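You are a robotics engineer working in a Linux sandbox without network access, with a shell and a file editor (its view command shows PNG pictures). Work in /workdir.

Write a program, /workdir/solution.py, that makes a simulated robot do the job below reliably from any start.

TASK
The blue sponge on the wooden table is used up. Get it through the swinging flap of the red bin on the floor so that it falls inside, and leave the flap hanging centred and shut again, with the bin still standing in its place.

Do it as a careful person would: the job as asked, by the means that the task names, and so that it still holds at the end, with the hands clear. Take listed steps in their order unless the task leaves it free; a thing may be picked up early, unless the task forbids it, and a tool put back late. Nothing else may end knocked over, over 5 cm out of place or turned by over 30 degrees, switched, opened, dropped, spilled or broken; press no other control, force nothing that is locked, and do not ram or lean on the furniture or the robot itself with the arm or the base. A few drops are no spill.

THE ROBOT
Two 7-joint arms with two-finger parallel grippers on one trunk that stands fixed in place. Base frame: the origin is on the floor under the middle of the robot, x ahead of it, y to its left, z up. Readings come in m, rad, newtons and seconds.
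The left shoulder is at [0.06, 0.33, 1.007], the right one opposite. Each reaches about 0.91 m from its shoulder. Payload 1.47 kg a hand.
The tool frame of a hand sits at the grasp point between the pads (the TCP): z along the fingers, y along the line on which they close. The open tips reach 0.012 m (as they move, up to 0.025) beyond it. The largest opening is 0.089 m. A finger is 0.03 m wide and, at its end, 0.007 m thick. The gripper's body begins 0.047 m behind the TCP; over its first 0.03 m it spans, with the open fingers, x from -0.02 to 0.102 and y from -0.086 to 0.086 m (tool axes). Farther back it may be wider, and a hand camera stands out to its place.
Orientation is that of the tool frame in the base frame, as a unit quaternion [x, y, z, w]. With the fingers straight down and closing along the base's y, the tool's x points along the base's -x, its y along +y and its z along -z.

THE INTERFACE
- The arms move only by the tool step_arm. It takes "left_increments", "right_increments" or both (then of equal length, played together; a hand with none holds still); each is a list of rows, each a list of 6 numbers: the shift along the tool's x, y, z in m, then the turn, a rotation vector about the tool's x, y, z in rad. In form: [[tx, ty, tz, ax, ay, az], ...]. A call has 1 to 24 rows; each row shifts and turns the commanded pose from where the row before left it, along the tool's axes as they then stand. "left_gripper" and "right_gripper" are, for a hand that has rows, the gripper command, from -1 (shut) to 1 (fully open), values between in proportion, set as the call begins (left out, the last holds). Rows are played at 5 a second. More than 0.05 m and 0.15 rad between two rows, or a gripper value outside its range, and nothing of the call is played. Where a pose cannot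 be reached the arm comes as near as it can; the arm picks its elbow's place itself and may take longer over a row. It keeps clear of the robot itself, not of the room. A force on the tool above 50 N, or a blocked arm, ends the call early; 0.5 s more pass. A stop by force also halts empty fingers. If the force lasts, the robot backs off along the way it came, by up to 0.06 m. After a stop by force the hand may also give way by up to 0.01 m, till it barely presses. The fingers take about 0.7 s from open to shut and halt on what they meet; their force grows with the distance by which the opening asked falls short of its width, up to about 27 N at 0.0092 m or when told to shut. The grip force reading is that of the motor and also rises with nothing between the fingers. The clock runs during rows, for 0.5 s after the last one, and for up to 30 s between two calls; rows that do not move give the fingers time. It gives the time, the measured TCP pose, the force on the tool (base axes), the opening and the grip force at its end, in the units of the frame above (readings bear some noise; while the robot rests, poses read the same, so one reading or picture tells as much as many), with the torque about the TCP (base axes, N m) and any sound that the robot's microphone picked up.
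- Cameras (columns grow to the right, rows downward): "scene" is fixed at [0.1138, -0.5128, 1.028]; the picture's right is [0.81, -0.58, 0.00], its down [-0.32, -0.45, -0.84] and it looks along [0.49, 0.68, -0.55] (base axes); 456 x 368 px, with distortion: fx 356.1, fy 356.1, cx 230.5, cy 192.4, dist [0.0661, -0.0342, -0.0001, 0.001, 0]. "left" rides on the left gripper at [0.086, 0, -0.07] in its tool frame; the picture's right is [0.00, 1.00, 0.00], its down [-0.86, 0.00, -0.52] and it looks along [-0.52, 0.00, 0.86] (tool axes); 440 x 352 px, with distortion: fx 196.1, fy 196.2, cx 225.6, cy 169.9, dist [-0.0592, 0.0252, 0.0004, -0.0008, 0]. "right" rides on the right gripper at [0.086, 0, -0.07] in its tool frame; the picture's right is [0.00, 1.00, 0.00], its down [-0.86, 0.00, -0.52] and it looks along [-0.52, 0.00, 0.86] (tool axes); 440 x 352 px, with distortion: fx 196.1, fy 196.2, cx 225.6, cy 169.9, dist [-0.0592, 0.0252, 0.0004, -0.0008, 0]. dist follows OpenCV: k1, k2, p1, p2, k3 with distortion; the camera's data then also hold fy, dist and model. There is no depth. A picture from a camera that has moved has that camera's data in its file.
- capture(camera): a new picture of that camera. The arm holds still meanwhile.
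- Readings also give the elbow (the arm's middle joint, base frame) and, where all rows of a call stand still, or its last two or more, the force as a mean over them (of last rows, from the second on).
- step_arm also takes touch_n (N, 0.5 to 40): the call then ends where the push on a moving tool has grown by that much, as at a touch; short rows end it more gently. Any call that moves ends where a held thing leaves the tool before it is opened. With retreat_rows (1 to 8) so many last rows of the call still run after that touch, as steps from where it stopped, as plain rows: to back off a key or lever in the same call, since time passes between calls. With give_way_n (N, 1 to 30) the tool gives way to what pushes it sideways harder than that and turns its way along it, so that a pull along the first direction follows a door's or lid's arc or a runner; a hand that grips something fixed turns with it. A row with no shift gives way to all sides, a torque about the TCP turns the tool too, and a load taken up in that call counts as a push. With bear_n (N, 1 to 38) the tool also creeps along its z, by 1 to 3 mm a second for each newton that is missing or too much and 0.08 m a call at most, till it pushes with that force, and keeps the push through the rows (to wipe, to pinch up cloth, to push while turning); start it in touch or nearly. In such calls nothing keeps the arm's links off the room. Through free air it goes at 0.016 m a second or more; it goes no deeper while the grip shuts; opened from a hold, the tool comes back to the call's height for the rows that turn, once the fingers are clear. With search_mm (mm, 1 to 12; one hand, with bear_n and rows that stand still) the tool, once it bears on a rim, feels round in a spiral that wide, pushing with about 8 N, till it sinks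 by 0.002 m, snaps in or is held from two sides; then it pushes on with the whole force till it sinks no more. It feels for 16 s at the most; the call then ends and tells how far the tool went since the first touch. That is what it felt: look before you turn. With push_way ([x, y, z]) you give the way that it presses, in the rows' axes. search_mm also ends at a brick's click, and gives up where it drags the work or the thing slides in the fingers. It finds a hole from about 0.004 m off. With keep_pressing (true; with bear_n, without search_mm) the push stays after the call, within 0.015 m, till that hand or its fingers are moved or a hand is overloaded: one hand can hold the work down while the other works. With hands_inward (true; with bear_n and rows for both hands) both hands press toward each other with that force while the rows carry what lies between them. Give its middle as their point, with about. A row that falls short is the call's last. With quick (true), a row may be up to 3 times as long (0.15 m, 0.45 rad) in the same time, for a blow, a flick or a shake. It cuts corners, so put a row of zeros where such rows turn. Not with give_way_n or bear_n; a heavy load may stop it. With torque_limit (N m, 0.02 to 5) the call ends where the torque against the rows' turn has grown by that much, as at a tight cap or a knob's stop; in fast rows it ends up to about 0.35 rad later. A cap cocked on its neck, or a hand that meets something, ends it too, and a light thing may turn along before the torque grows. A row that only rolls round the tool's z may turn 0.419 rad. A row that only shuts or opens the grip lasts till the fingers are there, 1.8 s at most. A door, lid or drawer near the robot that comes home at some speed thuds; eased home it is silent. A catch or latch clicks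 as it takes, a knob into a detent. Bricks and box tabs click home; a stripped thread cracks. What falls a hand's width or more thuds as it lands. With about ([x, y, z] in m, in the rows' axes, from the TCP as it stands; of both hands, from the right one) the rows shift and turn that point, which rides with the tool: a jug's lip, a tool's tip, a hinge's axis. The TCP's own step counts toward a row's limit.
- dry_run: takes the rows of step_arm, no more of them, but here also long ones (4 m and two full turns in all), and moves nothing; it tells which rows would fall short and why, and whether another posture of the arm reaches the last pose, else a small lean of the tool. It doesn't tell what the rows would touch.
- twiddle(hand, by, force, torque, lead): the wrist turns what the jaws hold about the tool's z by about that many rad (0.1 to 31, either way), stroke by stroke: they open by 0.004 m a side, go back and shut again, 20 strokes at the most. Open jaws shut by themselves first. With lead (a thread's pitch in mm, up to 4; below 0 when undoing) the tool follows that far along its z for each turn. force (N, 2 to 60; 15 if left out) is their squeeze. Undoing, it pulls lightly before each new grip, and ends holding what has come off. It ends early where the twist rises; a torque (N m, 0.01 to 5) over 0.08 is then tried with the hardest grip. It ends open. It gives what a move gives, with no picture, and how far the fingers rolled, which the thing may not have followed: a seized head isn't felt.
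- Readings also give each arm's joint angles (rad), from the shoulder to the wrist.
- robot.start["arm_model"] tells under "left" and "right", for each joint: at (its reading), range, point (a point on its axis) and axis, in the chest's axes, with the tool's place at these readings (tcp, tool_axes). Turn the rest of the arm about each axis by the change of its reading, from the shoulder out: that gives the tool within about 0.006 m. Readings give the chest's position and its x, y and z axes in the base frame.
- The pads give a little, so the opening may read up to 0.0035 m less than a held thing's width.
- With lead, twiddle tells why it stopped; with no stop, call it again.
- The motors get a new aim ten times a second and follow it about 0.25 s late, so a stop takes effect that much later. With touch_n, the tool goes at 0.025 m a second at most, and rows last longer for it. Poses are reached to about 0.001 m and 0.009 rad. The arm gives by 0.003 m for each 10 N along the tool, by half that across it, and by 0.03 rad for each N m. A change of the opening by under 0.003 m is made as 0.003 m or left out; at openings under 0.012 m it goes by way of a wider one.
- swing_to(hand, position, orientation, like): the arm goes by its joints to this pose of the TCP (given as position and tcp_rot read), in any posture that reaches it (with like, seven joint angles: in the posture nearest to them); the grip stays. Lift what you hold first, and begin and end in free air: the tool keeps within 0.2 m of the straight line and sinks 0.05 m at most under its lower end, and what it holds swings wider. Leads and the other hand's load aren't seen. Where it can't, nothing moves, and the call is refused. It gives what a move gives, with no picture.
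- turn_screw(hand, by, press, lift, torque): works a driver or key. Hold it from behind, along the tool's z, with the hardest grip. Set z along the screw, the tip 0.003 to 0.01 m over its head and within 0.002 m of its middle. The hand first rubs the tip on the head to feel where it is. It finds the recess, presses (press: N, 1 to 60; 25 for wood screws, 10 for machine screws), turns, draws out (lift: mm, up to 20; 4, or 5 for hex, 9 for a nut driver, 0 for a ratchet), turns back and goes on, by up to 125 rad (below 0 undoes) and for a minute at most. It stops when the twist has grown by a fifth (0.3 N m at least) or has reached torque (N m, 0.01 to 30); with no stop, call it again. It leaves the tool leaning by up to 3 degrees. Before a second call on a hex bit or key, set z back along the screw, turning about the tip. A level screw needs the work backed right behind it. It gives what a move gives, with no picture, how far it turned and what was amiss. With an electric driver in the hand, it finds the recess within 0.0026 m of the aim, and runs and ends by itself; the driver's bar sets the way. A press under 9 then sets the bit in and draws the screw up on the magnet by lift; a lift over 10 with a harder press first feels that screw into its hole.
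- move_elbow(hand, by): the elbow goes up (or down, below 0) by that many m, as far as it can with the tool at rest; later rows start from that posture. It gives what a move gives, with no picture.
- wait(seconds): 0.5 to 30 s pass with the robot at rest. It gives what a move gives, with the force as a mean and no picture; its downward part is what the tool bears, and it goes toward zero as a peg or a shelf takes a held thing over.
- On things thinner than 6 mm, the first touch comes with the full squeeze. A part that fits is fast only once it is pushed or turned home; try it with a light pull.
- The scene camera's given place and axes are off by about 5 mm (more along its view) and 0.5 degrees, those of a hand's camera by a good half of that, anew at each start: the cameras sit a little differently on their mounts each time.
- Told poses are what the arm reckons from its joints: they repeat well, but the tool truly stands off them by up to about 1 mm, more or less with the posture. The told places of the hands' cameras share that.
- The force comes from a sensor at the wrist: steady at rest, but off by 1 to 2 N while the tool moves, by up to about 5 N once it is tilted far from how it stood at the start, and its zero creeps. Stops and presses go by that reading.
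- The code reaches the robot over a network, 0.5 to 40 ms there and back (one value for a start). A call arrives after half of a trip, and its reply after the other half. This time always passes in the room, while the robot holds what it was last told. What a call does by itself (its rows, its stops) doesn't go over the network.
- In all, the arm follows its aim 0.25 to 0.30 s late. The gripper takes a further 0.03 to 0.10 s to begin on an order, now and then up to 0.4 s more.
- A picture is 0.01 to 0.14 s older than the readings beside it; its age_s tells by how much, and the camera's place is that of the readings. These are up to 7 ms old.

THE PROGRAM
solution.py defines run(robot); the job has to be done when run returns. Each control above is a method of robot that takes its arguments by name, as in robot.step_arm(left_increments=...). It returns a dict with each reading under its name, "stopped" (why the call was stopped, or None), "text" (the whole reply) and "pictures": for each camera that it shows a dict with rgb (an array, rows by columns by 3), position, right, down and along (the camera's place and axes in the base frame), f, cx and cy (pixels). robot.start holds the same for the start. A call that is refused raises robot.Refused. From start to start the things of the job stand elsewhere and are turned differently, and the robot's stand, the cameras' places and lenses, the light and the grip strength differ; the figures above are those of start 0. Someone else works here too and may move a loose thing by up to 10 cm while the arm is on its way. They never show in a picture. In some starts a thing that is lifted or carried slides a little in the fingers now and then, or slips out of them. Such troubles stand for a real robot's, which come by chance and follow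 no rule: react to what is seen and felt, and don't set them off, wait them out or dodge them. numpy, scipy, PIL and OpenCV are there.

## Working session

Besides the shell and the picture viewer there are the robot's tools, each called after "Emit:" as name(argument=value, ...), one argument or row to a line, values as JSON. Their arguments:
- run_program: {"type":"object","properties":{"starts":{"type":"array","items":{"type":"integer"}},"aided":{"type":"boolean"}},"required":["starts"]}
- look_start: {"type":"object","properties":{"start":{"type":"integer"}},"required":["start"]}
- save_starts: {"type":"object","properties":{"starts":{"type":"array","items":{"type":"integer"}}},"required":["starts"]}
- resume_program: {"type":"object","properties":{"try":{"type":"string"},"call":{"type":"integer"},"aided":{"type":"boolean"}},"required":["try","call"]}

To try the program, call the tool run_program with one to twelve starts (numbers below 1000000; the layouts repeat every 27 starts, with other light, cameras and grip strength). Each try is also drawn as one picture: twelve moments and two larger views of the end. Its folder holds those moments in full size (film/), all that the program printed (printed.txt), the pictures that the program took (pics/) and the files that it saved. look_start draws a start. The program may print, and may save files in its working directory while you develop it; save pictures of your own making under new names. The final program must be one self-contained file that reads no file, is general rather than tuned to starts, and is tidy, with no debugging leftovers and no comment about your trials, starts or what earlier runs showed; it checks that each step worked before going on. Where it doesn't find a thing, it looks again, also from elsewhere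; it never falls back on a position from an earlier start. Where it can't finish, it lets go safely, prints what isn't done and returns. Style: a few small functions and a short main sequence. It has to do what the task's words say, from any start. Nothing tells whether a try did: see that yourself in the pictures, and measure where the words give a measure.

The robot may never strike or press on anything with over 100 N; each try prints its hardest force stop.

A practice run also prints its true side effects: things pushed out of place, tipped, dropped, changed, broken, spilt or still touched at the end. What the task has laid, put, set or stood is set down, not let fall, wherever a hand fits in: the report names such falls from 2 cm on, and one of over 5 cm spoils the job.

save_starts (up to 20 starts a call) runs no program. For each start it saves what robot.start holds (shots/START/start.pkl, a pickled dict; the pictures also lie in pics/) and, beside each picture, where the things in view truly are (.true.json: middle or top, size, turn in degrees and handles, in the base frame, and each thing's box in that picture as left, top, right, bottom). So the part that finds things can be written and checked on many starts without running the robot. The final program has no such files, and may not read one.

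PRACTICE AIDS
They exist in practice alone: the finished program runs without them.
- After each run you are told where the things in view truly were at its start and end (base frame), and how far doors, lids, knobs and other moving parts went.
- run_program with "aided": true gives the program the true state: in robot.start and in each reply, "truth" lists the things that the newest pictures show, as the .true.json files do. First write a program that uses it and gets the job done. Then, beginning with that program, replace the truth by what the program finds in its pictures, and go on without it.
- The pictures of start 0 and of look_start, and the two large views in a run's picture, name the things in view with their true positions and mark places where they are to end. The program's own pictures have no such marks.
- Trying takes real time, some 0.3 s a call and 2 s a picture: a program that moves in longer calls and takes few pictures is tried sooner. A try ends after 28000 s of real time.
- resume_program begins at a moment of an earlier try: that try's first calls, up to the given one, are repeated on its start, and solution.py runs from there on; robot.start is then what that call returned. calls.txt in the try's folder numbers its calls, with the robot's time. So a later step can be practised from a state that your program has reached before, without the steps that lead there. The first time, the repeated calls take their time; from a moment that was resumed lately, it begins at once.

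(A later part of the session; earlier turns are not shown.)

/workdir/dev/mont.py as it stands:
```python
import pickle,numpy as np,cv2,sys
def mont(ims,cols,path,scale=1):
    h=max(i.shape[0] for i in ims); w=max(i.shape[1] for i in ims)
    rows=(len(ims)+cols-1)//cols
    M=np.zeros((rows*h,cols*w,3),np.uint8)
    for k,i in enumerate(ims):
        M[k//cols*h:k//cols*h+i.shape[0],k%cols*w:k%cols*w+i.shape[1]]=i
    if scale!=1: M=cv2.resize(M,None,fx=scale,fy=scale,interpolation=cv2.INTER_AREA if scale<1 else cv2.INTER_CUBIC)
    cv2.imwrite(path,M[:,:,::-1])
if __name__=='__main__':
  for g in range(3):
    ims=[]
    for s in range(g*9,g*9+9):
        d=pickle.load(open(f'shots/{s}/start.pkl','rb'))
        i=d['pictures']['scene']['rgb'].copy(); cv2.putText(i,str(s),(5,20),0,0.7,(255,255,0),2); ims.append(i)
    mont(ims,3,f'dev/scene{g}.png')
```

View /workdir/runs/030_start81013/film.png

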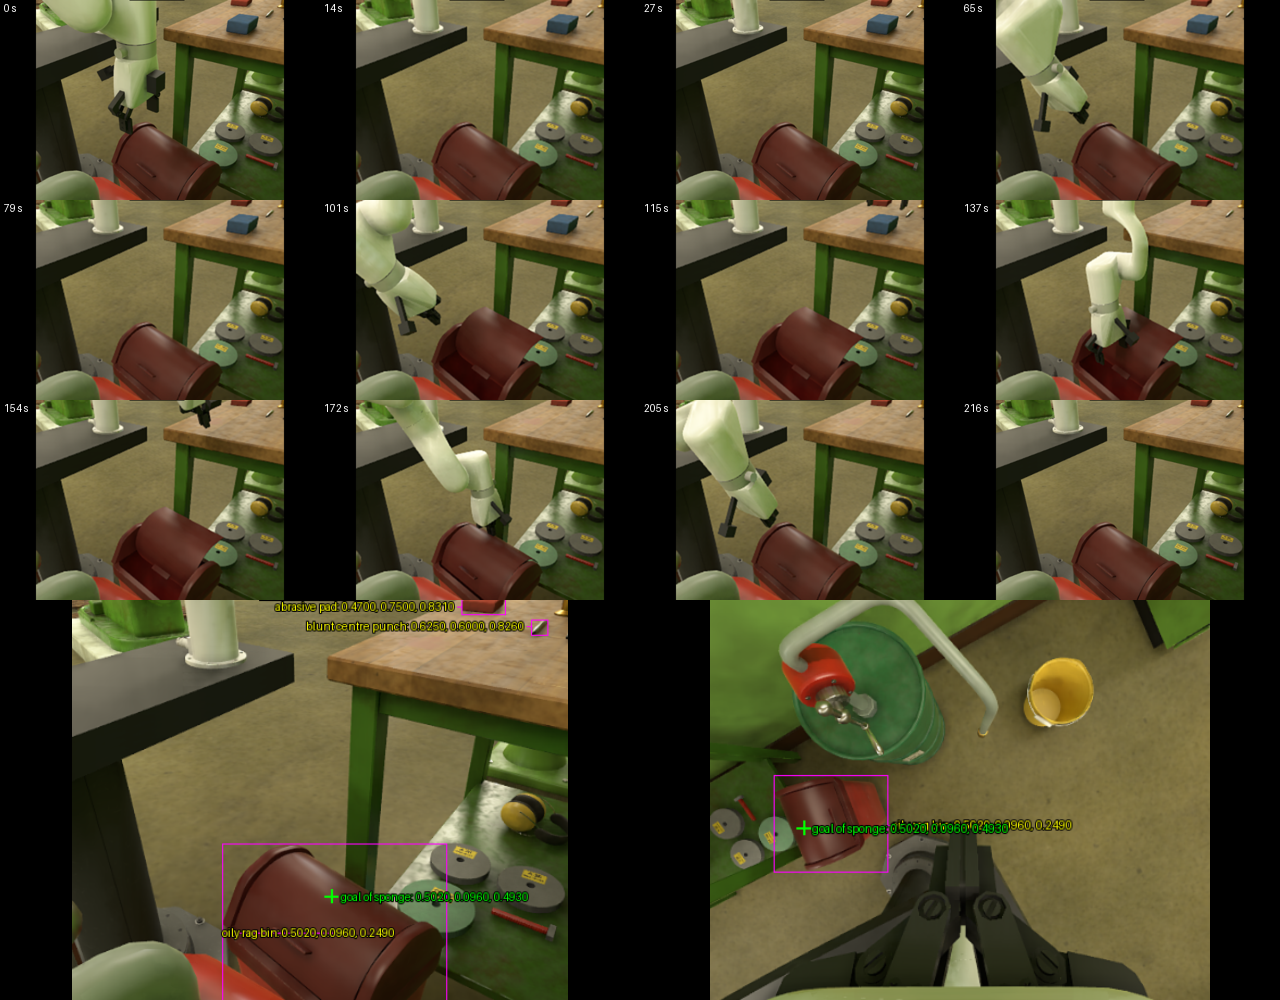

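```bash
cat > /workdir/dev/sheet2.py <<'E'
import sys,cv2,glob,numpy as np
sys.path.insert(0,'/workdir/dev')
from mont import mont
ims=[]
for r in sorted(glob.glob('/workdir/runs/%s_*'%sys.argv[1])):
    P=[cv2.imread(p)[...,::-1].copy() for p in sorted(glob.glob(r+'/pics/*.png'))]
    def blue(i):
        h=cv2.cvtColor(i,cv2.COLOR_RGB2HSV)[130:290,170:280];return ((h[...,0]>75)&(h[...,0]<130)&(h[...,1]>50)).mean()
    k=max(i for i,p in enumerate(P[:-4]) if blue(p)>.2)
    for j,n in ((k,'held'),(k+1,'after'),(len(P)-4,'end')):
        i=P[j].copy(); cv2.putText(i,r.split('start')[-1]+' '+n,(5,25),0,0.8,(255,255,0),2); ims.append(i)
mont(ims,6,'/workdir/dev/v.png',0.55)
E
cd /workdir/dev; python sheet2.py 030
```

```text
(no output)
```

View /workdir/dev/v.png

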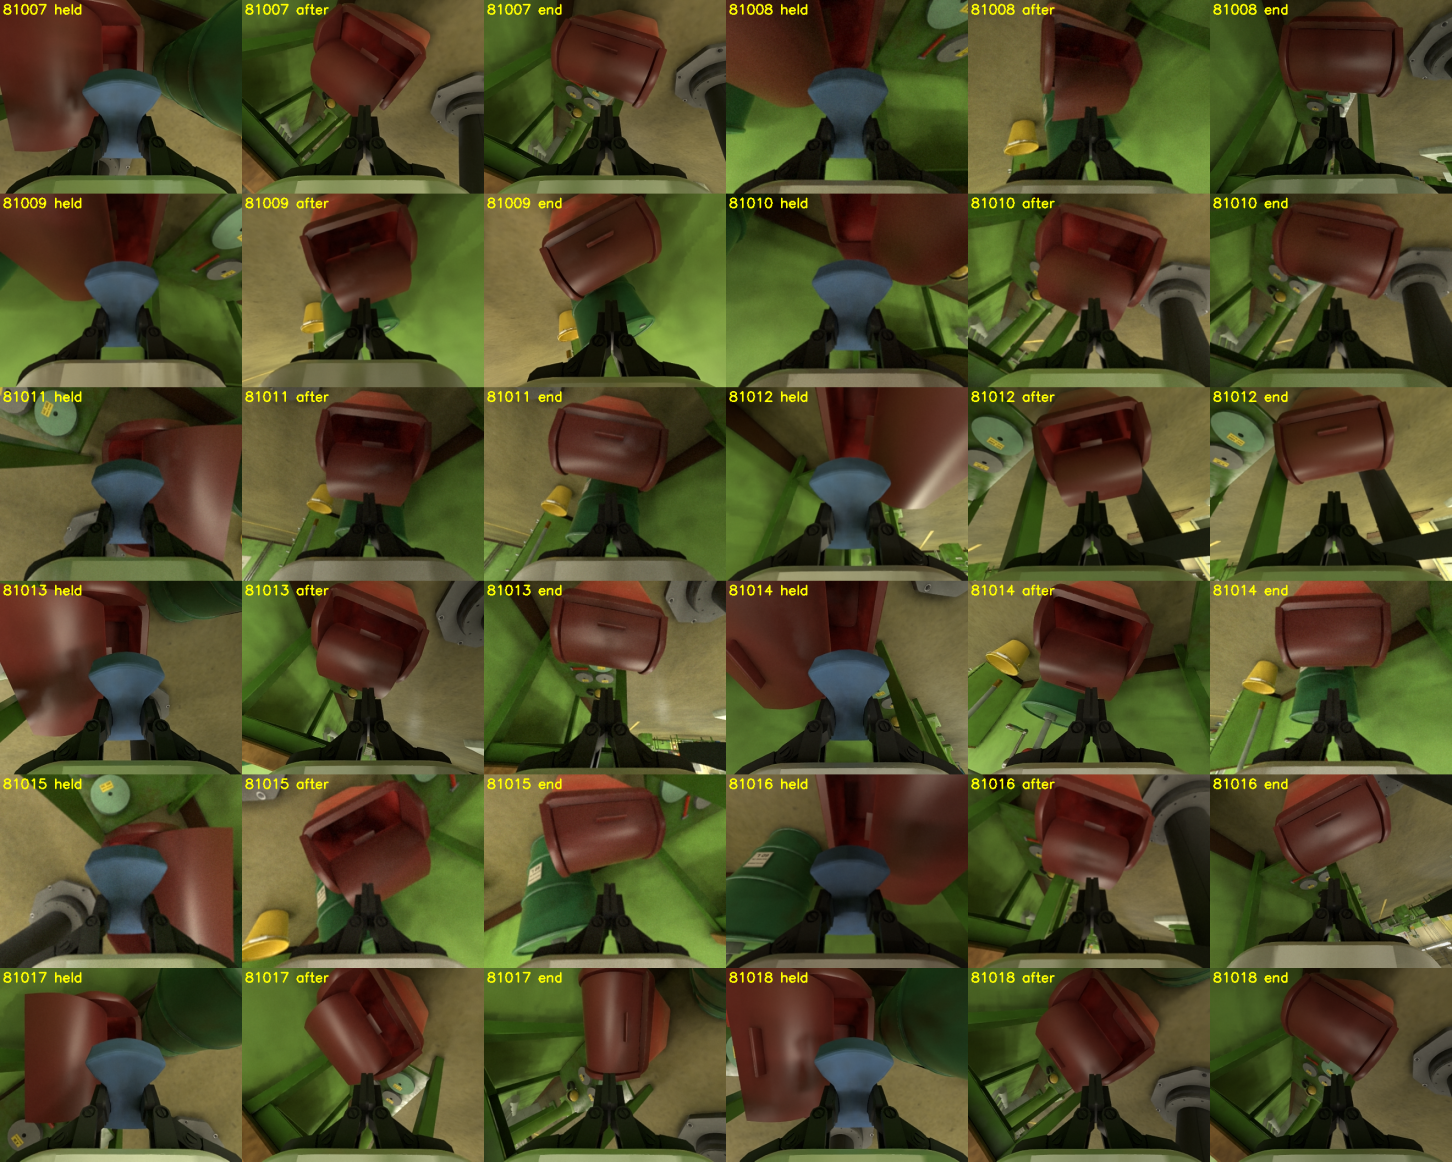

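Emit:
run_program(
  starts=[81019,81021,81023,81026,108020,108025,108022,108026,108017,108001,108024,135020],
  aided=false,
)

```text
start 81019: the program ran to its end; ended at 211 s after 112 calls; force stops 0; side effects: none; picture: runs/031_start81019/film.png
truly, at the start (base frame, m): sponge middle [0.6, 0.32, 0.838]; oily rag bin middle [0.735, 0.043, 0.249], turned -154.0 degrees; drum pump crank middle [0.629, -0.4, 0.789], turned to 0.0 degrees (shut 0.0, open 360.0); oily rag bin flap middle [0.734, 0.045, 0.456], turned to 0.0 degrees (shut 0.0, open -62.0)
truly, at the end (base frame, m): oily rag bin middle [0.735, 0.043, 0.249], turned -154.0 degrees; abrasive pad middle [0.47, 0.7, 0.831]; blunt centre punch middle [0.625, 0.55, 0.826], turned -88.0 degrees
truly, parts that move: drum pump crank turns from 0 (shut) to 360 (open) degrees: 0 at the start, 0 to 0 on the way, 0 at the end; oily rag bin flap turns from 0 (shut) to -62 (open) degrees: 0 at the start, -1 to 56 on the way, -1 at the end

start 81021: the program ran to its end; ended at 196 s after 101 calls; force stops 0; side effects: none; picture: runs/031_start81021/film.png
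truly, at the start (base frame, m): sponge middle [0.6, 0.37, 0.838]; oily rag bin middle [0.38, 0.057, 0.249], turned 87.0 degrees; drum pump crank middle [0.629, -0.35, 0.789], turned to 0.0 degrees (shut 0.0, open 360.0); oily rag bin flap middle [0.382, 0.057, 0.456], turned to 0.0 degrees (shut 0.0, open -62.0)
truly, at the end (base frame, m): oily rag bin middle [0.38, 0.057, 0.249], turned 87.0 degrees; abrasive pad middle [0.47, 0.75, 0.831]; blunt centre punch middle [0.625, 0.6, 0.826], turned -88.0 degrees
truly, parts that move: drum pump crank turns from 0 (shut) to 360 (open) degrees: 0 at the start, 0 to 0 on the way, 0 at the end; oily rag bin flap turns from 0 (shut) to -62 (open) degrees: 0 at the start, 0 to 59.3 on the way, 0.6 at the end

start 81023: the program ran to its end; ended at 207 s after 109 calls; force stops 0; side effects: none; picture: runs/031_start81023/film.png
truly, at the start (base frame, m): sponge middle [0.65, 0.32, 0.838]; oily rag bin middle [0.494, -0.129, 0.249], turned -4.0 degrees; oily rag bin flap middle [0.494, -0.132, 0.456], turned to 0.0 degrees (shut 0.0, open -62.0); drum pump crank middle [0.679, -0.4, 0.789], turned to 0.0 degrees (shut 0.0, open 360.0)
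truly, at the end (base frame, m): oily rag bin middle [0.494, -0.129, 0.249], turned -4.0 degrees; abrasive pad middle [0.52, 0.7, 0.831]
truly, parts that move: oily rag bin flap turns from 0 (shut) to -62 (open) degrees: 0 at the start, -58.4 to 0 on the way, -0.3 at the end; drum pump crank turns from 0 (shut) to 360 (open) degrees: 0 at the start, 0 to 0 on the way, 0 at the end

start 81026: the program ran to its end; ended at 201 s after 111 calls; force stops 0; side effects: none; picture: runs/031_start81026/film.png
truly, at the start (base frame, m): sponge middle [0.6, 0.32, 0.838]; oily rag bin middle [0.754, 0.055, 0.249], turned -61.0 degrees; drum pump crank middle [0.629, -0.4, 0.789], turned to 0.0 degrees (shut 0.0, open 360.0)
truly, at the end (base frame, m): oily rag bin middle [0.754, 0.055, 0.249], turned -61.0 degrees; abrasive pad middle [0.47, 0.7, 0.831]; blunt centre punch middle [0.625, 0.55, 0.826], turned -88.0 degrees
truly, parts that move: drum pump crank turns from 0 (shut) to 360 (open) degrees: 0 at the start, 0 to 0 on the way, 0 at the end; oily rag bin flap turns from 0 (shut) to -62 (open) degrees: 0 at the start, 0 to 55.6 on the way, 0.2 at the end

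start 108020: the program ran to its end; ended at 288 s after 161 calls; force stops 0; side effects: none; picture: runs/031_start108020/film.png
truly, at the start (base frame, m): sponge middle [0.933, 0.014, 0.838]; oily rag bin middle [0.467, 0.006, 0.249], turned -153.0 degrees; drum pump crank middle [0.445, -0.516, 0.789], turned to 0.0 degrees (shut 0.0, open 360.0); oily rag bin flap middle [0.466, 0.008, 0.456], turned to 0.0 degrees (shut 0.0, open -62.0)
truly, at the end (base frame, m): oily rag bin middle [0.467, 0.006, 0.249], turned -153.0 degrees; drum pump crank middle [0.445, -0.516, 0.789], turned to 0.0 degrees (shut 0.0, open 360.0)
truly, parts that move: drum pump crank turns from 0 (shut) to 360 (open) degrees: 0 at the start, 0 to 0 on the way, 0 at the end; oily rag bin flap turns from 0 (shut) to -62 (open) degrees: 0 at the start, -58.4 to 0.8 on the way, 0.2 at the end

start 108025: the program ran to its end; ended at 215 s after 111 calls; force stops 0; side effects: none; picture: runs/031_start108025/film.png
truly, at the start (base frame, m): sponge middle [0.764, 0.509, 0.838]; oily rag bin middle [0.762, 0.001, 0.249], turned 7.0 degrees
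truly, at the end (base frame, m): oily rag bin middle [0.762, 0.001, 0.249], turned 7.0 degrees; abrasive pad middle [0.403, 0.686, 0.831]
truly, parts that move: oily rag bin flap turns from 0 (shut) to -62 (open) degrees: 0 at the start, -59.1 to 0 on the way, -0.5 at the end

start 108022: the program ran to its end; ended at 243 s after 132 calls; force stops 0; side effects: none; picture: runs/031_start108022/film.png
truly, at the start (base frame, m): sponge middle [0.481, 0.58, 0.838]; oily rag bin middle [0.584, 0.003, 0.249], turned -67.0 degrees; oily rag bin flap middle [0.582, 0.002, 0.456], turned to 0.0 degrees (shut 0.0, open -62.0)
truly, at the end (base frame, m): oily rag bin middle [0.584, 0.003, 0.249], turned -67.0 degrees; blunt centre punch middle [0.336, 0.76, 0.826], turned -43.0 degrees
truly, parts that move: oily rag bin flap turns from 0 (shut) to -62 (open) degrees: 0 at the start, 0 to 57.3 on the way, 0 at the end; drum pump crank turns from 0 (shut) to 360 (open) degrees: 0 at the start, 0 to 0 on the way, 0 at the end

start 108026: the program ran to its end; ended at 240 s after 130 calls; force stops 0; side effects: none; picture: runs/031_start108026/film.png
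truly, at the start (base frame, m): sponge middle [0.6, 0.32, 0.838]; oily rag bin middle [0.754, 0.055, 0.249], turned -61.0 degrees; oily rag bin flap middle [0.752, 0.054, 0.456], turned to 0.0 degrees (shut 0.0, open -62.0)
truly, at the end (base frame, m): oily rag bin middle [0.754, 0.055, 0.249], turned -61.0 degrees; abrasive pad middle [0.47, 0.7, 0.831]; blunt centre punch middle [0.625, 0.55, 0.826], turned -88.0 degrees
truly, parts that move: oily rag bin flap turns from 0 (shut) to -62 (open) degrees: 0 at the start, -3.9 to 54.2 on the way, -0.6 at the end; drum pump crank turns from 0 (shut) to 360 (open) degrees: 0 at the start, 0 to 0 on the way, 0 at the end

start 108017: the program ran to its end; ended at 204 s after 111 calls; force stops 0; side effects: none; picture: runs/031_start108017/film.png
truly, at the start (base frame, m): sponge middle [0.6, 0.32, 0.838]; oily rag bin middle [0.787, 0.037, 0.249], turned -35.0 degrees; drum pump crank middle [0.629, -0.4, 0.789], turned to 0.0 degrees (shut 0.0, open 360.0)
truly, at the end (base frame, m): oily rag bin middle [0.787, 0.037, 0.249], turned -35.0 degrees; abrasive pad middle [0.47, 0.7, 0.831]; blunt centre punch middle [0.625, 0.55, 0.826], turned -88.0 degrees
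truly, parts that move: drum pump crank turns from 0 (shut) to 360 (open) degrees: 0 at the start, 0 to 0 on the way, 0 at the end; oily rag bin flap turns from 0 (shut) to -62 (open) degrees: 0 at the start, -0.4 to 57.6 on the way, -0.4 at the end

start 108001: the program ran to its end; ended at 232 s after 126 calls; force stops 0; side effects: none; picture: runs/031_start108001/film.png
truly, at the start (base frame, m): sponge middle [0.65, 0.32, 0.838]; oily rag bin middle [0.743, 0.068, 0.249], turned -93.0 degrees; drum pump crank middle [0.679, -0.4, 0.789], turned to 0.0 degrees (shut 0.0, open 360.0); oily rag bin flap middle [0.741, 0.068, 0.456], turned to 0.0 degrees (shut 0.0, open -62.0)
truly, at the end (base frame, m): oily rag bin middle [0.743, 0.068, 0.249], turned -93.0 degrees; abrasive pad middle [0.52, 0.7, 0.831]
truly, parts that move: drum pump crank turns from 0 (shut) to 360 (open) degrees: 0 at the start, 0 to 0 on the way, 0 at the end; oily rag bin flap turns from 0 (shut) to -62 (open) degrees: 0 at the start, 0 to 53.9 on the way, 1.7 at the end

start 108024: the program ran to its end; ended at 205 s after 107 calls; force stops 0; side effects: none; picture: runs/031_start108024/film.png
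truly, at the start (base frame, m): sponge middle [0.4, 0.52, 0.838]; oily rag bin middle [0.601, 0.236, 0.249], turned 48.0 degrees; polishing compound middle [0.585, 0.52, 0.834], turned -90.0 degrees; oily rag bin flap middle [0.603, 0.234, 0.456], turned to 0.0 degrees (shut 0.0, open -62.0); polishing compound middle [0.645, 0.52, 0.834], turned -90.0 degrees
truly, at the end (base frame, m): oily rag bin middle [0.601, 0.236, 0.249], turned 48.0 degrees; polishing compound middle [0.585, 0.52, 0.834], turned -90.0 degrees; blunt centre punch middle [0.425, 0.75, 0.826], turned -88.0 degrees; polishing compound middle [0.645, 0.52, 0.834], turned -90.0 degrees; blunt centre punch middle [0.485, 0.75, 0.826], turned -92.0 degrees
truly, parts that move: oily rag bin flap turns from 0 (shut) to -62 (open) degrees: 0 at the start, -56.9 to 0.2 on the way, 0.2 at the end; drum pump crank turns from 0 (shut) to 360 (open) degrees: 0 at the start, 0 to 0 on the way, 0 at the end

start 135020: the program ran to its end; ended at 253 s after 143 calls; force stops 0; side effects: none; picture: runs/031_start135020/film.png
truly, at the start (base frame, m): sponge middle [0.933, 0.014, 0.838]; oily rag bin middle [0.467, 0.006, 0.249], turned -153.0 degrees; drum pump crank middle [0.445, -0.516, 0.789], turned to 0.0 degrees (shut 0.0, open 360.0); oily rag bin flap middle [0.466, 0.008, 0.456], turned to 0.0 degrees (shut 0.0, open -62.0)
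truly, at the end (base frame, m): oily rag bin middle [0.467, 0.006, 0.249], turned -153.0 degrees; drum pump crank middle [0.445, -0.516, 0.789], turned to 0.0 degrees (shut 0.0, open 360.0)
truly, parts that move: drum pump crank turns from 0 (shut) to 360 (open) degrees: 0 at the start, 0 to 0 on the way, 0 at the end; oily rag bin flap turns from 0 (shut) to -62 (open) degrees: 0 at the start, -58 to 0 on the way, -0.5 at the end
```

```bash
cd /workdir/runs; for d in 031_*; do echo $d $(wc -c < $d/printed.txt) $(ls $d/pics/*.png | wc -l); done; cd /workdir/dev; sed -i 's/(h\[...,0\]>75)/(h[...,0]>70)/' sheet2.py; python sheet2.py 031; python - <<'E'
import sys,cv2,glob
sys.path.insert(0,'/workdir/dev')
from mont import mont
ims=[]
for p in sorted(glob.glob('/workdir/runs/031_start108020/pics/*.png'))[8:]:
    i=cv2.imread(p)[...,::-1].copy();cv2.putText(i,p.split('/')[-1],(5,25),0,0.8,(255,255,0),2);ims.append(i)
mont(ims,6,'/workdir/dev/v1.png',0.55)
E
```

```text
031_start108001 0 21
031_start108017 0 20
031_start108020 0 27
031_start108022 0 22
031_start108024 0 20
031_start108025 0 20
031_start108026 0 22
031_start135020 0 25
031_start81019 0 21
031_start81021 0 20
031_start81023 0 20
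031_start81026 0 21
```

View /workdir/dev/v.png

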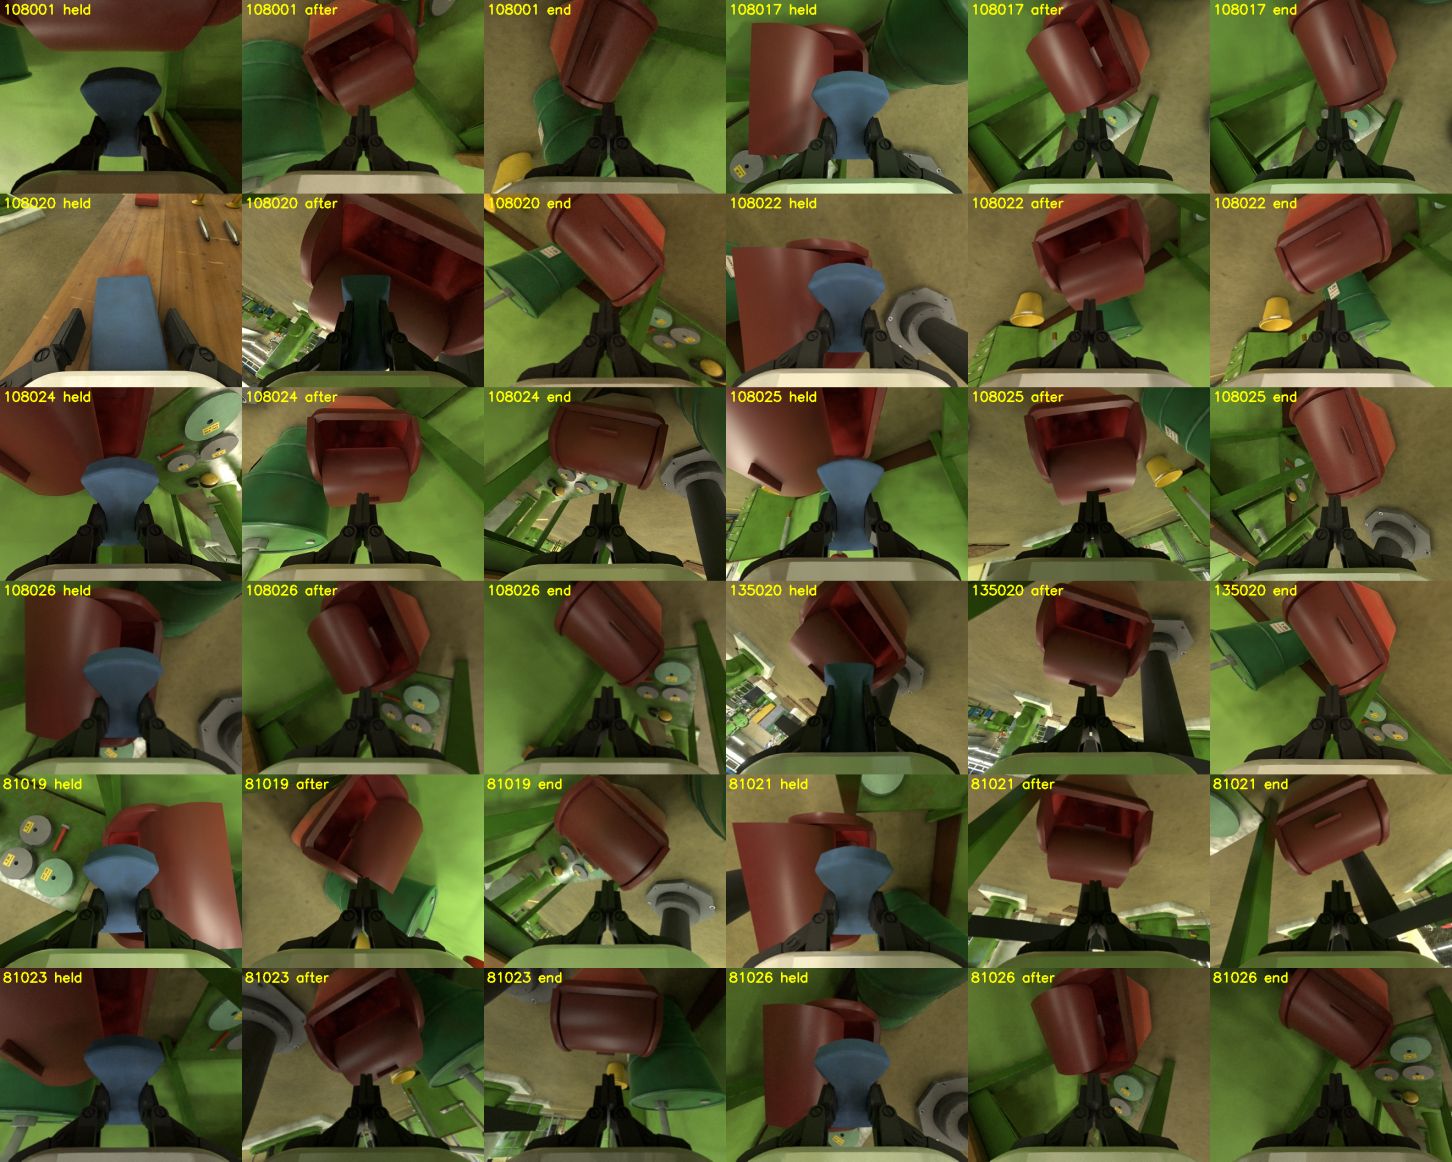

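View /workdir/dev/v1.png

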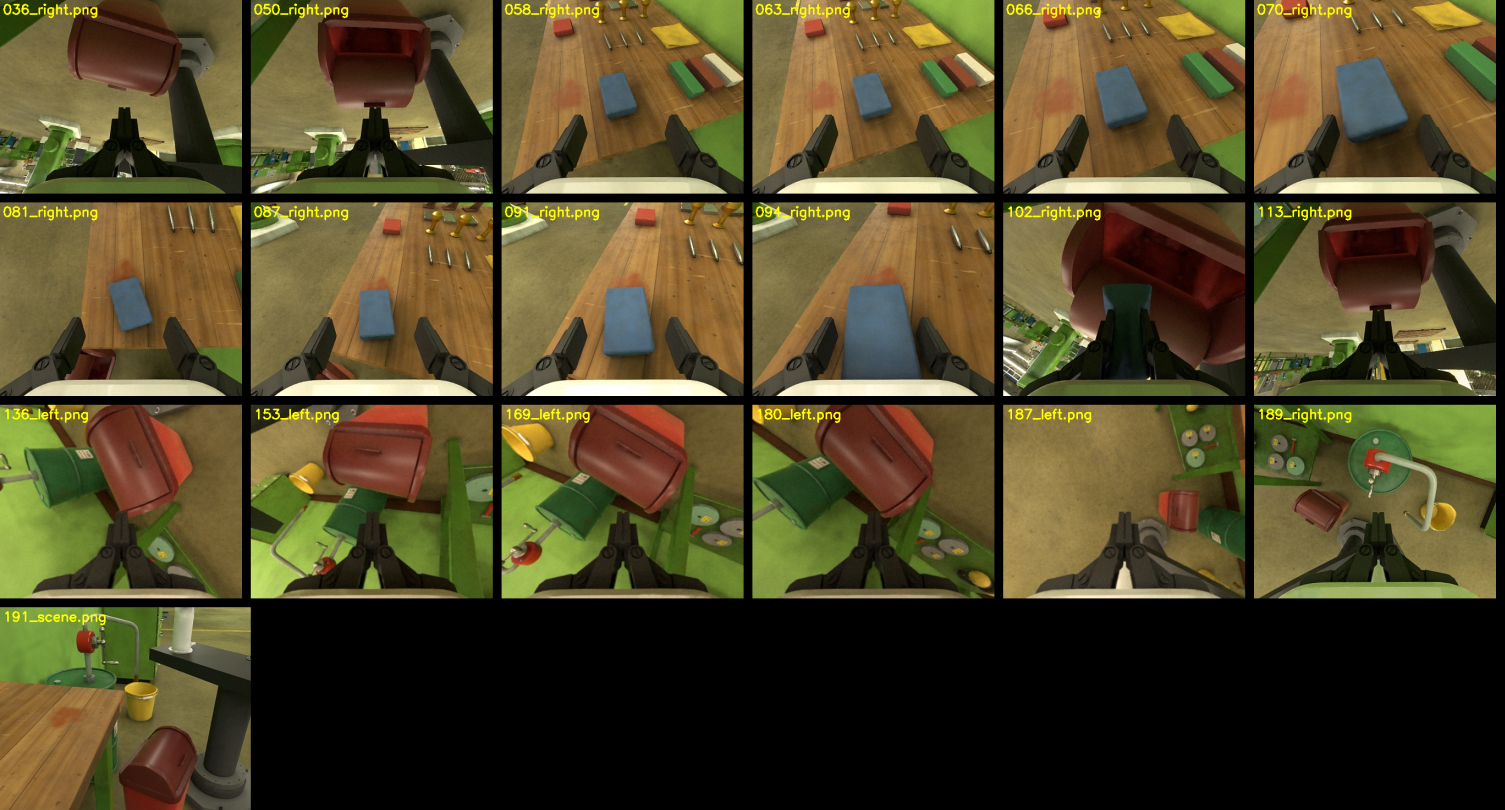

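Emit:
run_program(
  starts=[193847,284756,375661,466573,557489,648391,739207,820113,911029,987654,314159,271828],
  aided=false,
)

```text
start 193847: the program ran to its end; ended at 216 s after 118 calls; force stops 0; side effects: none; picture: runs/032_start193847/film.png
truly, at the start (base frame, m): sponge middle [0.65, 0.32, 0.838]; oily rag bin middle [0.539, -0.096, 0.249], turned 49.0 degrees; drum pump crank middle [0.679, -0.4, 0.789], turned to 0.0 degrees (shut 0.0, open 360.0); oily rag bin flap middle [0.541, -0.098, 0.456], turned to 0.0 degrees (shut 0.0, open -62.0); polishing compound middle [0.835, 0.32, 0.834], turned -90.0 degrees
truly, at the end (base frame, m): oily rag bin middle [0.539, -0.096, 0.249], turned 49.0 degrees; abrasive pad middle [0.52, 0.7, 0.831]
truly, parts that move: drum pump crank turns from 0 (shut) to 360 (open) degrees: 0 at the start, 0 to 0 on the way, 0 at the end; oily rag bin flap turns from 0 (shut) to -62 (open) degrees: 0 at the start, -58.9 to 1.2 on the way, 1.2 at the end

start 284756: the program ran to its end; ended at 213 s after 112 calls; force stops 0; side effects: none; picture: runs/032_start284756/film.png
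truly, at the start (base frame, m): sponge middle [0.65, 0.32, 0.838]; oily rag bin middle [0.539, -0.096, 0.249], turned 50.0 degrees; drum pump crank middle [0.679, -0.4, 0.789], turned to 0.0 degrees (shut 0.0, open 360.0); oily rag bin flap middle [0.541, -0.098, 0.456], turned to 0.0 degrees (shut 0.0, open -62.0)
truly, at the end (base frame, m): oily rag bin middle [0.539, -0.096, 0.249], turned 50.0 degrees; abrasive pad middle [0.52, 0.7, 0.831]
truly, parts that move: drum pump crank turns from 0 (shut) to 360 (open) degrees: 0 at the start, 0 to 0 on the way, 0 at the end; oily rag bin flap turns from 0 (shut) to -62 (open) degrees: 0 at the start, -56.3 to 0.7 on the way, 0.7 at the end

start 375661: the program ran to its end; ended at 207 s after 111 calls; force stops 0; side effects: none; picture: runs/032_start375661/film.png
truly, at the start (base frame, m): sponge middle [0.6, 0.32, 0.838]; oily rag bin middle [0.546, 0.037, 0.249], turned 33.0 degrees; drum pump crank middle [0.629, -0.4, 0.789], turned to 0.0 degrees (shut 0.0, open 360.0); oily rag bin flap middle [0.547, 0.035, 0.456], turned to 0.0 degrees (shut 0.0, open -62.0)
truly, at the end (base frame, m): oily rag bin middle [0.546, 0.037, 0.249], turned 33.0 degrees; abrasive pad middle [0.47, 0.7, 0.831]; blunt centre punch middle [0.625, 0.55, 0.826], turned -88.0 degrees
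truly, parts that move: drum pump crank turns from 0 (shut) to 360 (open) degrees: 0 at the start, 0 to 0 on the way, 0 at the end; oily rag bin flap turns from 0 (shut) to -62 (open) degrees: 0 at the start, 0 to 56.2 on the way, 0.3 at the end

start 466573: the program ran to its end; ended at 208 s after 110 calls; force stops 0; side effects: none; picture: runs/032_start466573/film.png
truly, at the start (base frame, m): sponge middle [0.6, 0.37, 0.838]; oily rag bin middle [0.502, 0.096, 0.249], turned -11.0 degrees; drum pump crank middle [0.629, -0.35, 0.789], turned to 0.0 degrees (shut 0.0, open 360.0); oily rag bin flap middle [0.502, 0.094, 0.456], turned to 0.0 degrees (shut 0.0, open -62.0)
truly, at the end (base frame, m): oily rag bin middle [0.502, 0.096, 0.249], turned -11.0 degrees; abrasive pad middle [0.47, 0.75, 0.831]; blunt centre punch middle [0.625, 0.6, 0.826], turned -88.0 degrees
truly, parts that move: drum pump crank turns from 0 (shut) to 360 (open) degrees: 0 at the start, 0 to 0 on the way, 0 at the end; oily rag bin flap turns from 0 (shut) to -62 (open) degrees: 0 at the start, -0.7 to 59.1 on the way, -0.7 at the end

start 557489: the program ran to its end; ended at 238 s after 128 calls; force stops 0; side effects: none; picture: runs/032_start557489/film.png
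truly, at the start (base frame, m): sponge middle [0.933, 0.014, 0.838]; oily rag bin middle [0.467, 0.006, 0.249], turned -153.0 degrees; drum pump crank middle [0.445, -0.516, 0.789], turned to 0.0 degrees (shut 0.0, open 360.0); oily rag bin flap middle [0.466, 0.008, 0.456], turned to 0.0 degrees (shut 0.0, open -62.0)
truly, at the end (base frame, m): oily rag bin middle [0.467, 0.006, 0.249], turned -153.0 degrees; drum pump crank middle [0.445, -0.516, 0.789], turned to 0.0 degrees (shut 0.0, open 360.0)
truly, parts that move: drum pump crank turns from 0 (shut) to 360 (open) degrees: 0 at the start, 0 to 0 on the way, 0 at the end; oily rag bin flap turns from 0 (shut) to -62 (open) degrees: 0 at the start, -57.7 to 0 on the way, -1 at the end

start 648391: the program ran to its end; ended at 195 s after 105 calls; force stops 0; side effects: none; picture: runs/032_start648391/film.png
truly, at the start (base frame, m): sponge middle [0.6, 0.37, 0.838]; oily rag bin middle [0.502, 0.096, 0.249], turned -11.0 degrees; drum pump crank middle [0.629, -0.35, 0.789], turned to 0.0 degrees (shut 0.0, open 360.0); oily rag bin flap middle [0.502, 0.094, 0.456], turned to 0.0 degrees (shut 0.0, open -62.0)
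truly, at the end (base frame, m): oily rag bin middle [0.502, 0.096, 0.249], turned -11.0 degrees; abrasive pad middle [0.47, 0.75, 0.831]; blunt centre punch middle [0.625, 0.6, 0.826], turned -88.0 degrees
truly, parts that move: drum pump crank turns from 0 (shut) to 360 (open) degrees: 0 at the start, 0 to 0 on the way, 0 at the end; oily rag bin flap turns from 0 (shut) to -62 (open) degrees: 0 at the start, 0 to 55.9 on the way, 0.5 at the end

start 739207: the program ran to its end; ended at 268 s after 151 calls; force stops 0; side effects: none; picture: runs/032_start739207/film.png
truly, at the start (base frame, m): sponge middle [0.65, 0.32, 0.838]; oily rag bin middle [0.743, 0.068, 0.249], turned -93.0 degrees; drum pump crank middle [0.679, -0.4, 0.789], turned to 0.0 degrees (shut 0.0, open 360.0); oily rag bin flap middle [0.741, 0.068, 0.456], turned to 0.0 degrees (shut 0.0, open -62.0)
truly, at the end (base frame, m): oily rag bin middle [0.743, 0.068, 0.249], turned -93.0 degrees; abrasive pad middle [0.52, 0.7, 0.831]
truly, parts that move: drum pump crank turns from 0 (shut) to 360 (open) degrees: 0 at the start, 0 to 0 on the way, 0 at the end; oily rag bin flap turns from 0 (shut) to -62 (open) degrees: 0 at the start, 0 to 56 on the way, 1.9 at the end

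start 820113: the program ran to its end; ended at 196 s after 107 calls; force stops 0; side effects: none; picture: runs/032_start820113/film.png
truly, at the start (base frame, m): sponge middle [0.6, 0.37, 0.838]; oily rag bin middle [0.506, 0.037, 0.249], turned -116.0 degrees; drum pump crank middle [0.629, -0.35, 0.789], turned to 0.0 degrees (shut 0.0, open 360.0); oily rag bin flap middle [0.504, 0.038, 0.456], turned to 0.0 degrees (shut 0.0, open -62.0)
truly, at the end (base frame, m): oily rag bin middle [0.506, 0.037, 0.249], turned -116.0 degrees; abrasive pad middle [0.47, 0.75, 0.831]; blunt centre punch middle [0.625, 0.6, 0.826], turned -88.0 degrees
truly, parts that move: drum pump crank turns from 0 (shut) to 360 (open) degrees: 0 at the start, 0 to 0 on the way, 0 at the end; oily rag bin flap turns from 0 (shut) to -62 (open) degrees: 0 at the start, -0.8 to 55.5 on the way, -0.8 at the end

start 911029: the program ran to its end; ended at 213 s after 117 calls; force stops 0; side effects: none; picture: runs/032_start911029/film.png
truly, at the start (base frame, m): sponge middle [0.481, 0.58, 0.838]; oily rag bin middle [0.584, 0.003, 0.249], turned -67.0 degrees; oily rag bin flap middle [0.582, 0.002, 0.456], turned to 0.0 degrees (shut 0.0, open -62.0)
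truly, at the end (base frame, m): oily rag bin middle [0.584, 0.003, 0.249], turned -67.0 degrees; blunt centre punch middle [0.336, 0.76, 0.826], turned -43.0 degrees
truly, parts that move: oily rag bin flap turns from 0 (shut) to -62 (open) degrees: 0 at the start, -0.2 to 55.4 on the way, -0.2 at the end; drum pump crank turns from 0 (shut) to 360 (open) degrees: 0 at the start, 0 to 0 on the way, 0 at the end

start 987654: the program ran to its end; ended at 197 s after 104 calls; force stops 0; side effects: none; picture: runs/032_start987654/film.png
truly, at the start (base frame, m): sponge middle [0.6, 0.37, 0.838]; oily rag bin middle [0.38, 0.057, 0.249], turned 87.0 degrees; drum pump crank middle [0.629, -0.35, 0.789], turned to 0.0 degrees (shut 0.0, open 360.0); oily rag bin flap middle [0.382, 0.057, 0.456], turned to 0.0 degrees (shut 0.0, open -62.0)
truly, at the end (base frame, m): oily rag bin middle [0.38, 0.057, 0.249], turned 87.0 degrees; abrasive pad middle [0.47, 0.75, 0.831]; blunt centre punch middle [0.625, 0.6, 0.826], turned -88.0 degrees
truly, parts that move: drum pump crank turns from 0 (shut) to 360 (open) degrees: 0 at the start, 0 to 0 on the way, 0 at the end; oily rag bin flap turns from 0 (shut) to -62 (open) degrees: 0 at the start, 0 to 58.4 on the way, 0.4 at the end

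start 314159: the program ran to its end; ended at 209 s after 112 calls; force stops 0; side effects: none; picture: runs/032_start314159/film.png
truly, at the start (base frame, m): sponge middle [0.65, 0.32, 0.838]; oily rag bin middle [0.539, -0.096, 0.249], turned 49.0 degrees; drum pump crank middle [0.679, -0.4, 0.789], turned to 0.0 degrees (shut 0.0, open 360.0); oily rag bin flap middle [0.541, -0.098, 0.456], turned to 0.0 degrees (shut 0.0, open -62.0)
truly, at the end (base frame, m): oily rag bin middle [0.539, -0.096, 0.249], turned 49.0 degrees; abrasive pad middle [0.52, 0.7, 0.831]
truly, parts that move: drum pump crank turns from 0 (shut) to 360 (open) degrees: 0 at the start, 0 to 0 on the way, 0 at the end; oily rag bin flap turns from 0 (shut) to -62 (open) degrees: 0 at the start, -57.9 to 0 on the way, -0.7 at the end

start 271828: the program ran to its end; ended at 219 s after 116 calls; force stops 0; side effects: none; picture: runs/032_start271828/film.png
truly, at the start (base frame, m): sponge middle [0.6, 0.32, 0.838]; oily rag bin middle [0.735, 0.043, 0.249], turned -154.0 degrees; drum pump crank middle [0.629, -0.4, 0.789], turned to 0.0 degrees (shut 0.0, open 360.0); oily rag bin flap middle [0.734, 0.045, 0.456], turned to 0.0 degrees (shut 0.0, open -62.0)
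truly, at the end (base frame, m): oily rag bin middle [0.735, 0.043, 0.249], turned -154.0 degrees; abrasive pad middle [0.47, 0.7, 0.831]; blunt centre punch middle [0.625, 0.55, 0.826], turned -88.0 degrees
truly, parts that move: drum pump crank turns from 0 (shut) to 360 (open) degrees: 0 at the start, 0 to 0 on the way, 0 at the end; oily rag bin flap turns from 0 (shut) to -62 (open) degrees: 0 at the start, -0.2 to 55 on the way, -0.2 at the end
```

```bash
cd /workdir/runs; for d in 032_*; do echo $d $(wc -c < $d/printed.txt) $(ls $d/pics/*.png | wc -l); done; cd /workdir/dev; python sheet2.py 032; python - <<'E'
import sys,cv2,glob
sys.path.insert(0,'/workdir/dev')
from mont import mont
ims=[]
for p in sorted(glob.glob('/workdir/runs/032_start739207/pics/*.png'))[8:]:
    i=cv2.imread(p)[...,::-1].copy();cv2.putText(i,p.split('/')[-1],(5,25),0,0.8,(255,255,0),2);ims.append(i)
mont(ims,6,'/workdir/dev/v1.png',0.55)
E
sed -n 60,175p /workdir/runs/032_start739207/calls.txt | awk '{printf "%s:%s:%s ",$1,$2,$4}'
```

```text
032_start193847 0 21
032_start271828 0 20
032_start284756 0 20
032_start314159 0 20
032_start375661 0 20
032_start466573 0 20
032_start557489 0 24
032_start648391 0 20
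032_start739207 0 22
032_start820113 0 21
032_start911029 0 21
032_start987654 0 21
60:125.0:swing_to 61:126.4:swing_to 62:127.8:swing_to 63:129.2:swing_to 64:130.2:wait 65:130.3:capture 66:134.5:step_arm 67:136.4:step_arm 68:137.9:step_arm 69:140.0:step_arm 70:141.8:swing_to 71:143.2:swing_to 72:144.7:swing_to 73:146.1:swing_to 74:147.5:swing_to 75:148.5:wait 76:148.5:capture 77:154.3:swing_to 78:155.9:swing_to 79:157.4:swing_to 80:158.8:swing_to 81:160.7:swing_to 82:162.0:swing_to 83:164.2:swing_to 84:165.6:swing_to 85:170.5:step_arm 86:171.9:step_arm 87:172.9:wait 88:174.2:step_arm 89:176.6:swing_to 90:177.9:swing_to 91:179.2:swing_to 92:180.6:swing_to 93:181.8:swing_to 94:183.1:swing_to 95:184.1:wait 96:184.1:capture 97:186.0:swing_to 98:187.6:swing_to 99:189.0:swing_to 100:190.4:swing_to 101:191.8:swing_to 102:193.1:swing_to 103:198.1:step_arm 104:199.4:step_arm 105:200.4:wait 106:202.5:step_arm 107:205.1:swing_to 108:206.6:swing_to 109:208.1:swing_to 110:209.6:swing_to 111:210.6:wait 112:210.6:capture 113:212.6:swing_to 114:214.0:swing_to 115:215.5:swing_to 116:217.0:swing_to 117:218.5:swing_to 118:223.4:step_arm 119:224.9:step_arm 120:225.9:wait 121:227.4:step_arm 122:229.7:swing_to 123:231.0:swing_to 124:232.2:swing_to 125:233.2:wait 126:233.2:capture 127:235.1:swing_to 128:237.3:swing_to 129:238.7:swing_to 130:244.6:step_arm 131:246.0:step_arm 132:247.0:wait 133:248.4:step_arm 134:250.9:swing_to 135:252.2:swing_to 136:253.6:swing_to 137:254.9:swing_to 138:256.2:swing_to 139:257.7:swing_to 140:258.7:wait 141:258.7:capture 142:261.0:swing_to 143:262.2:swing_to 144:263.6:swing_to 145:265.0:swing_to 146:266.0:wait 147:266.0:capture 148:267.0:wait 149:267.0:capture 150:268.0:wait 151:268.0:capture 
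```

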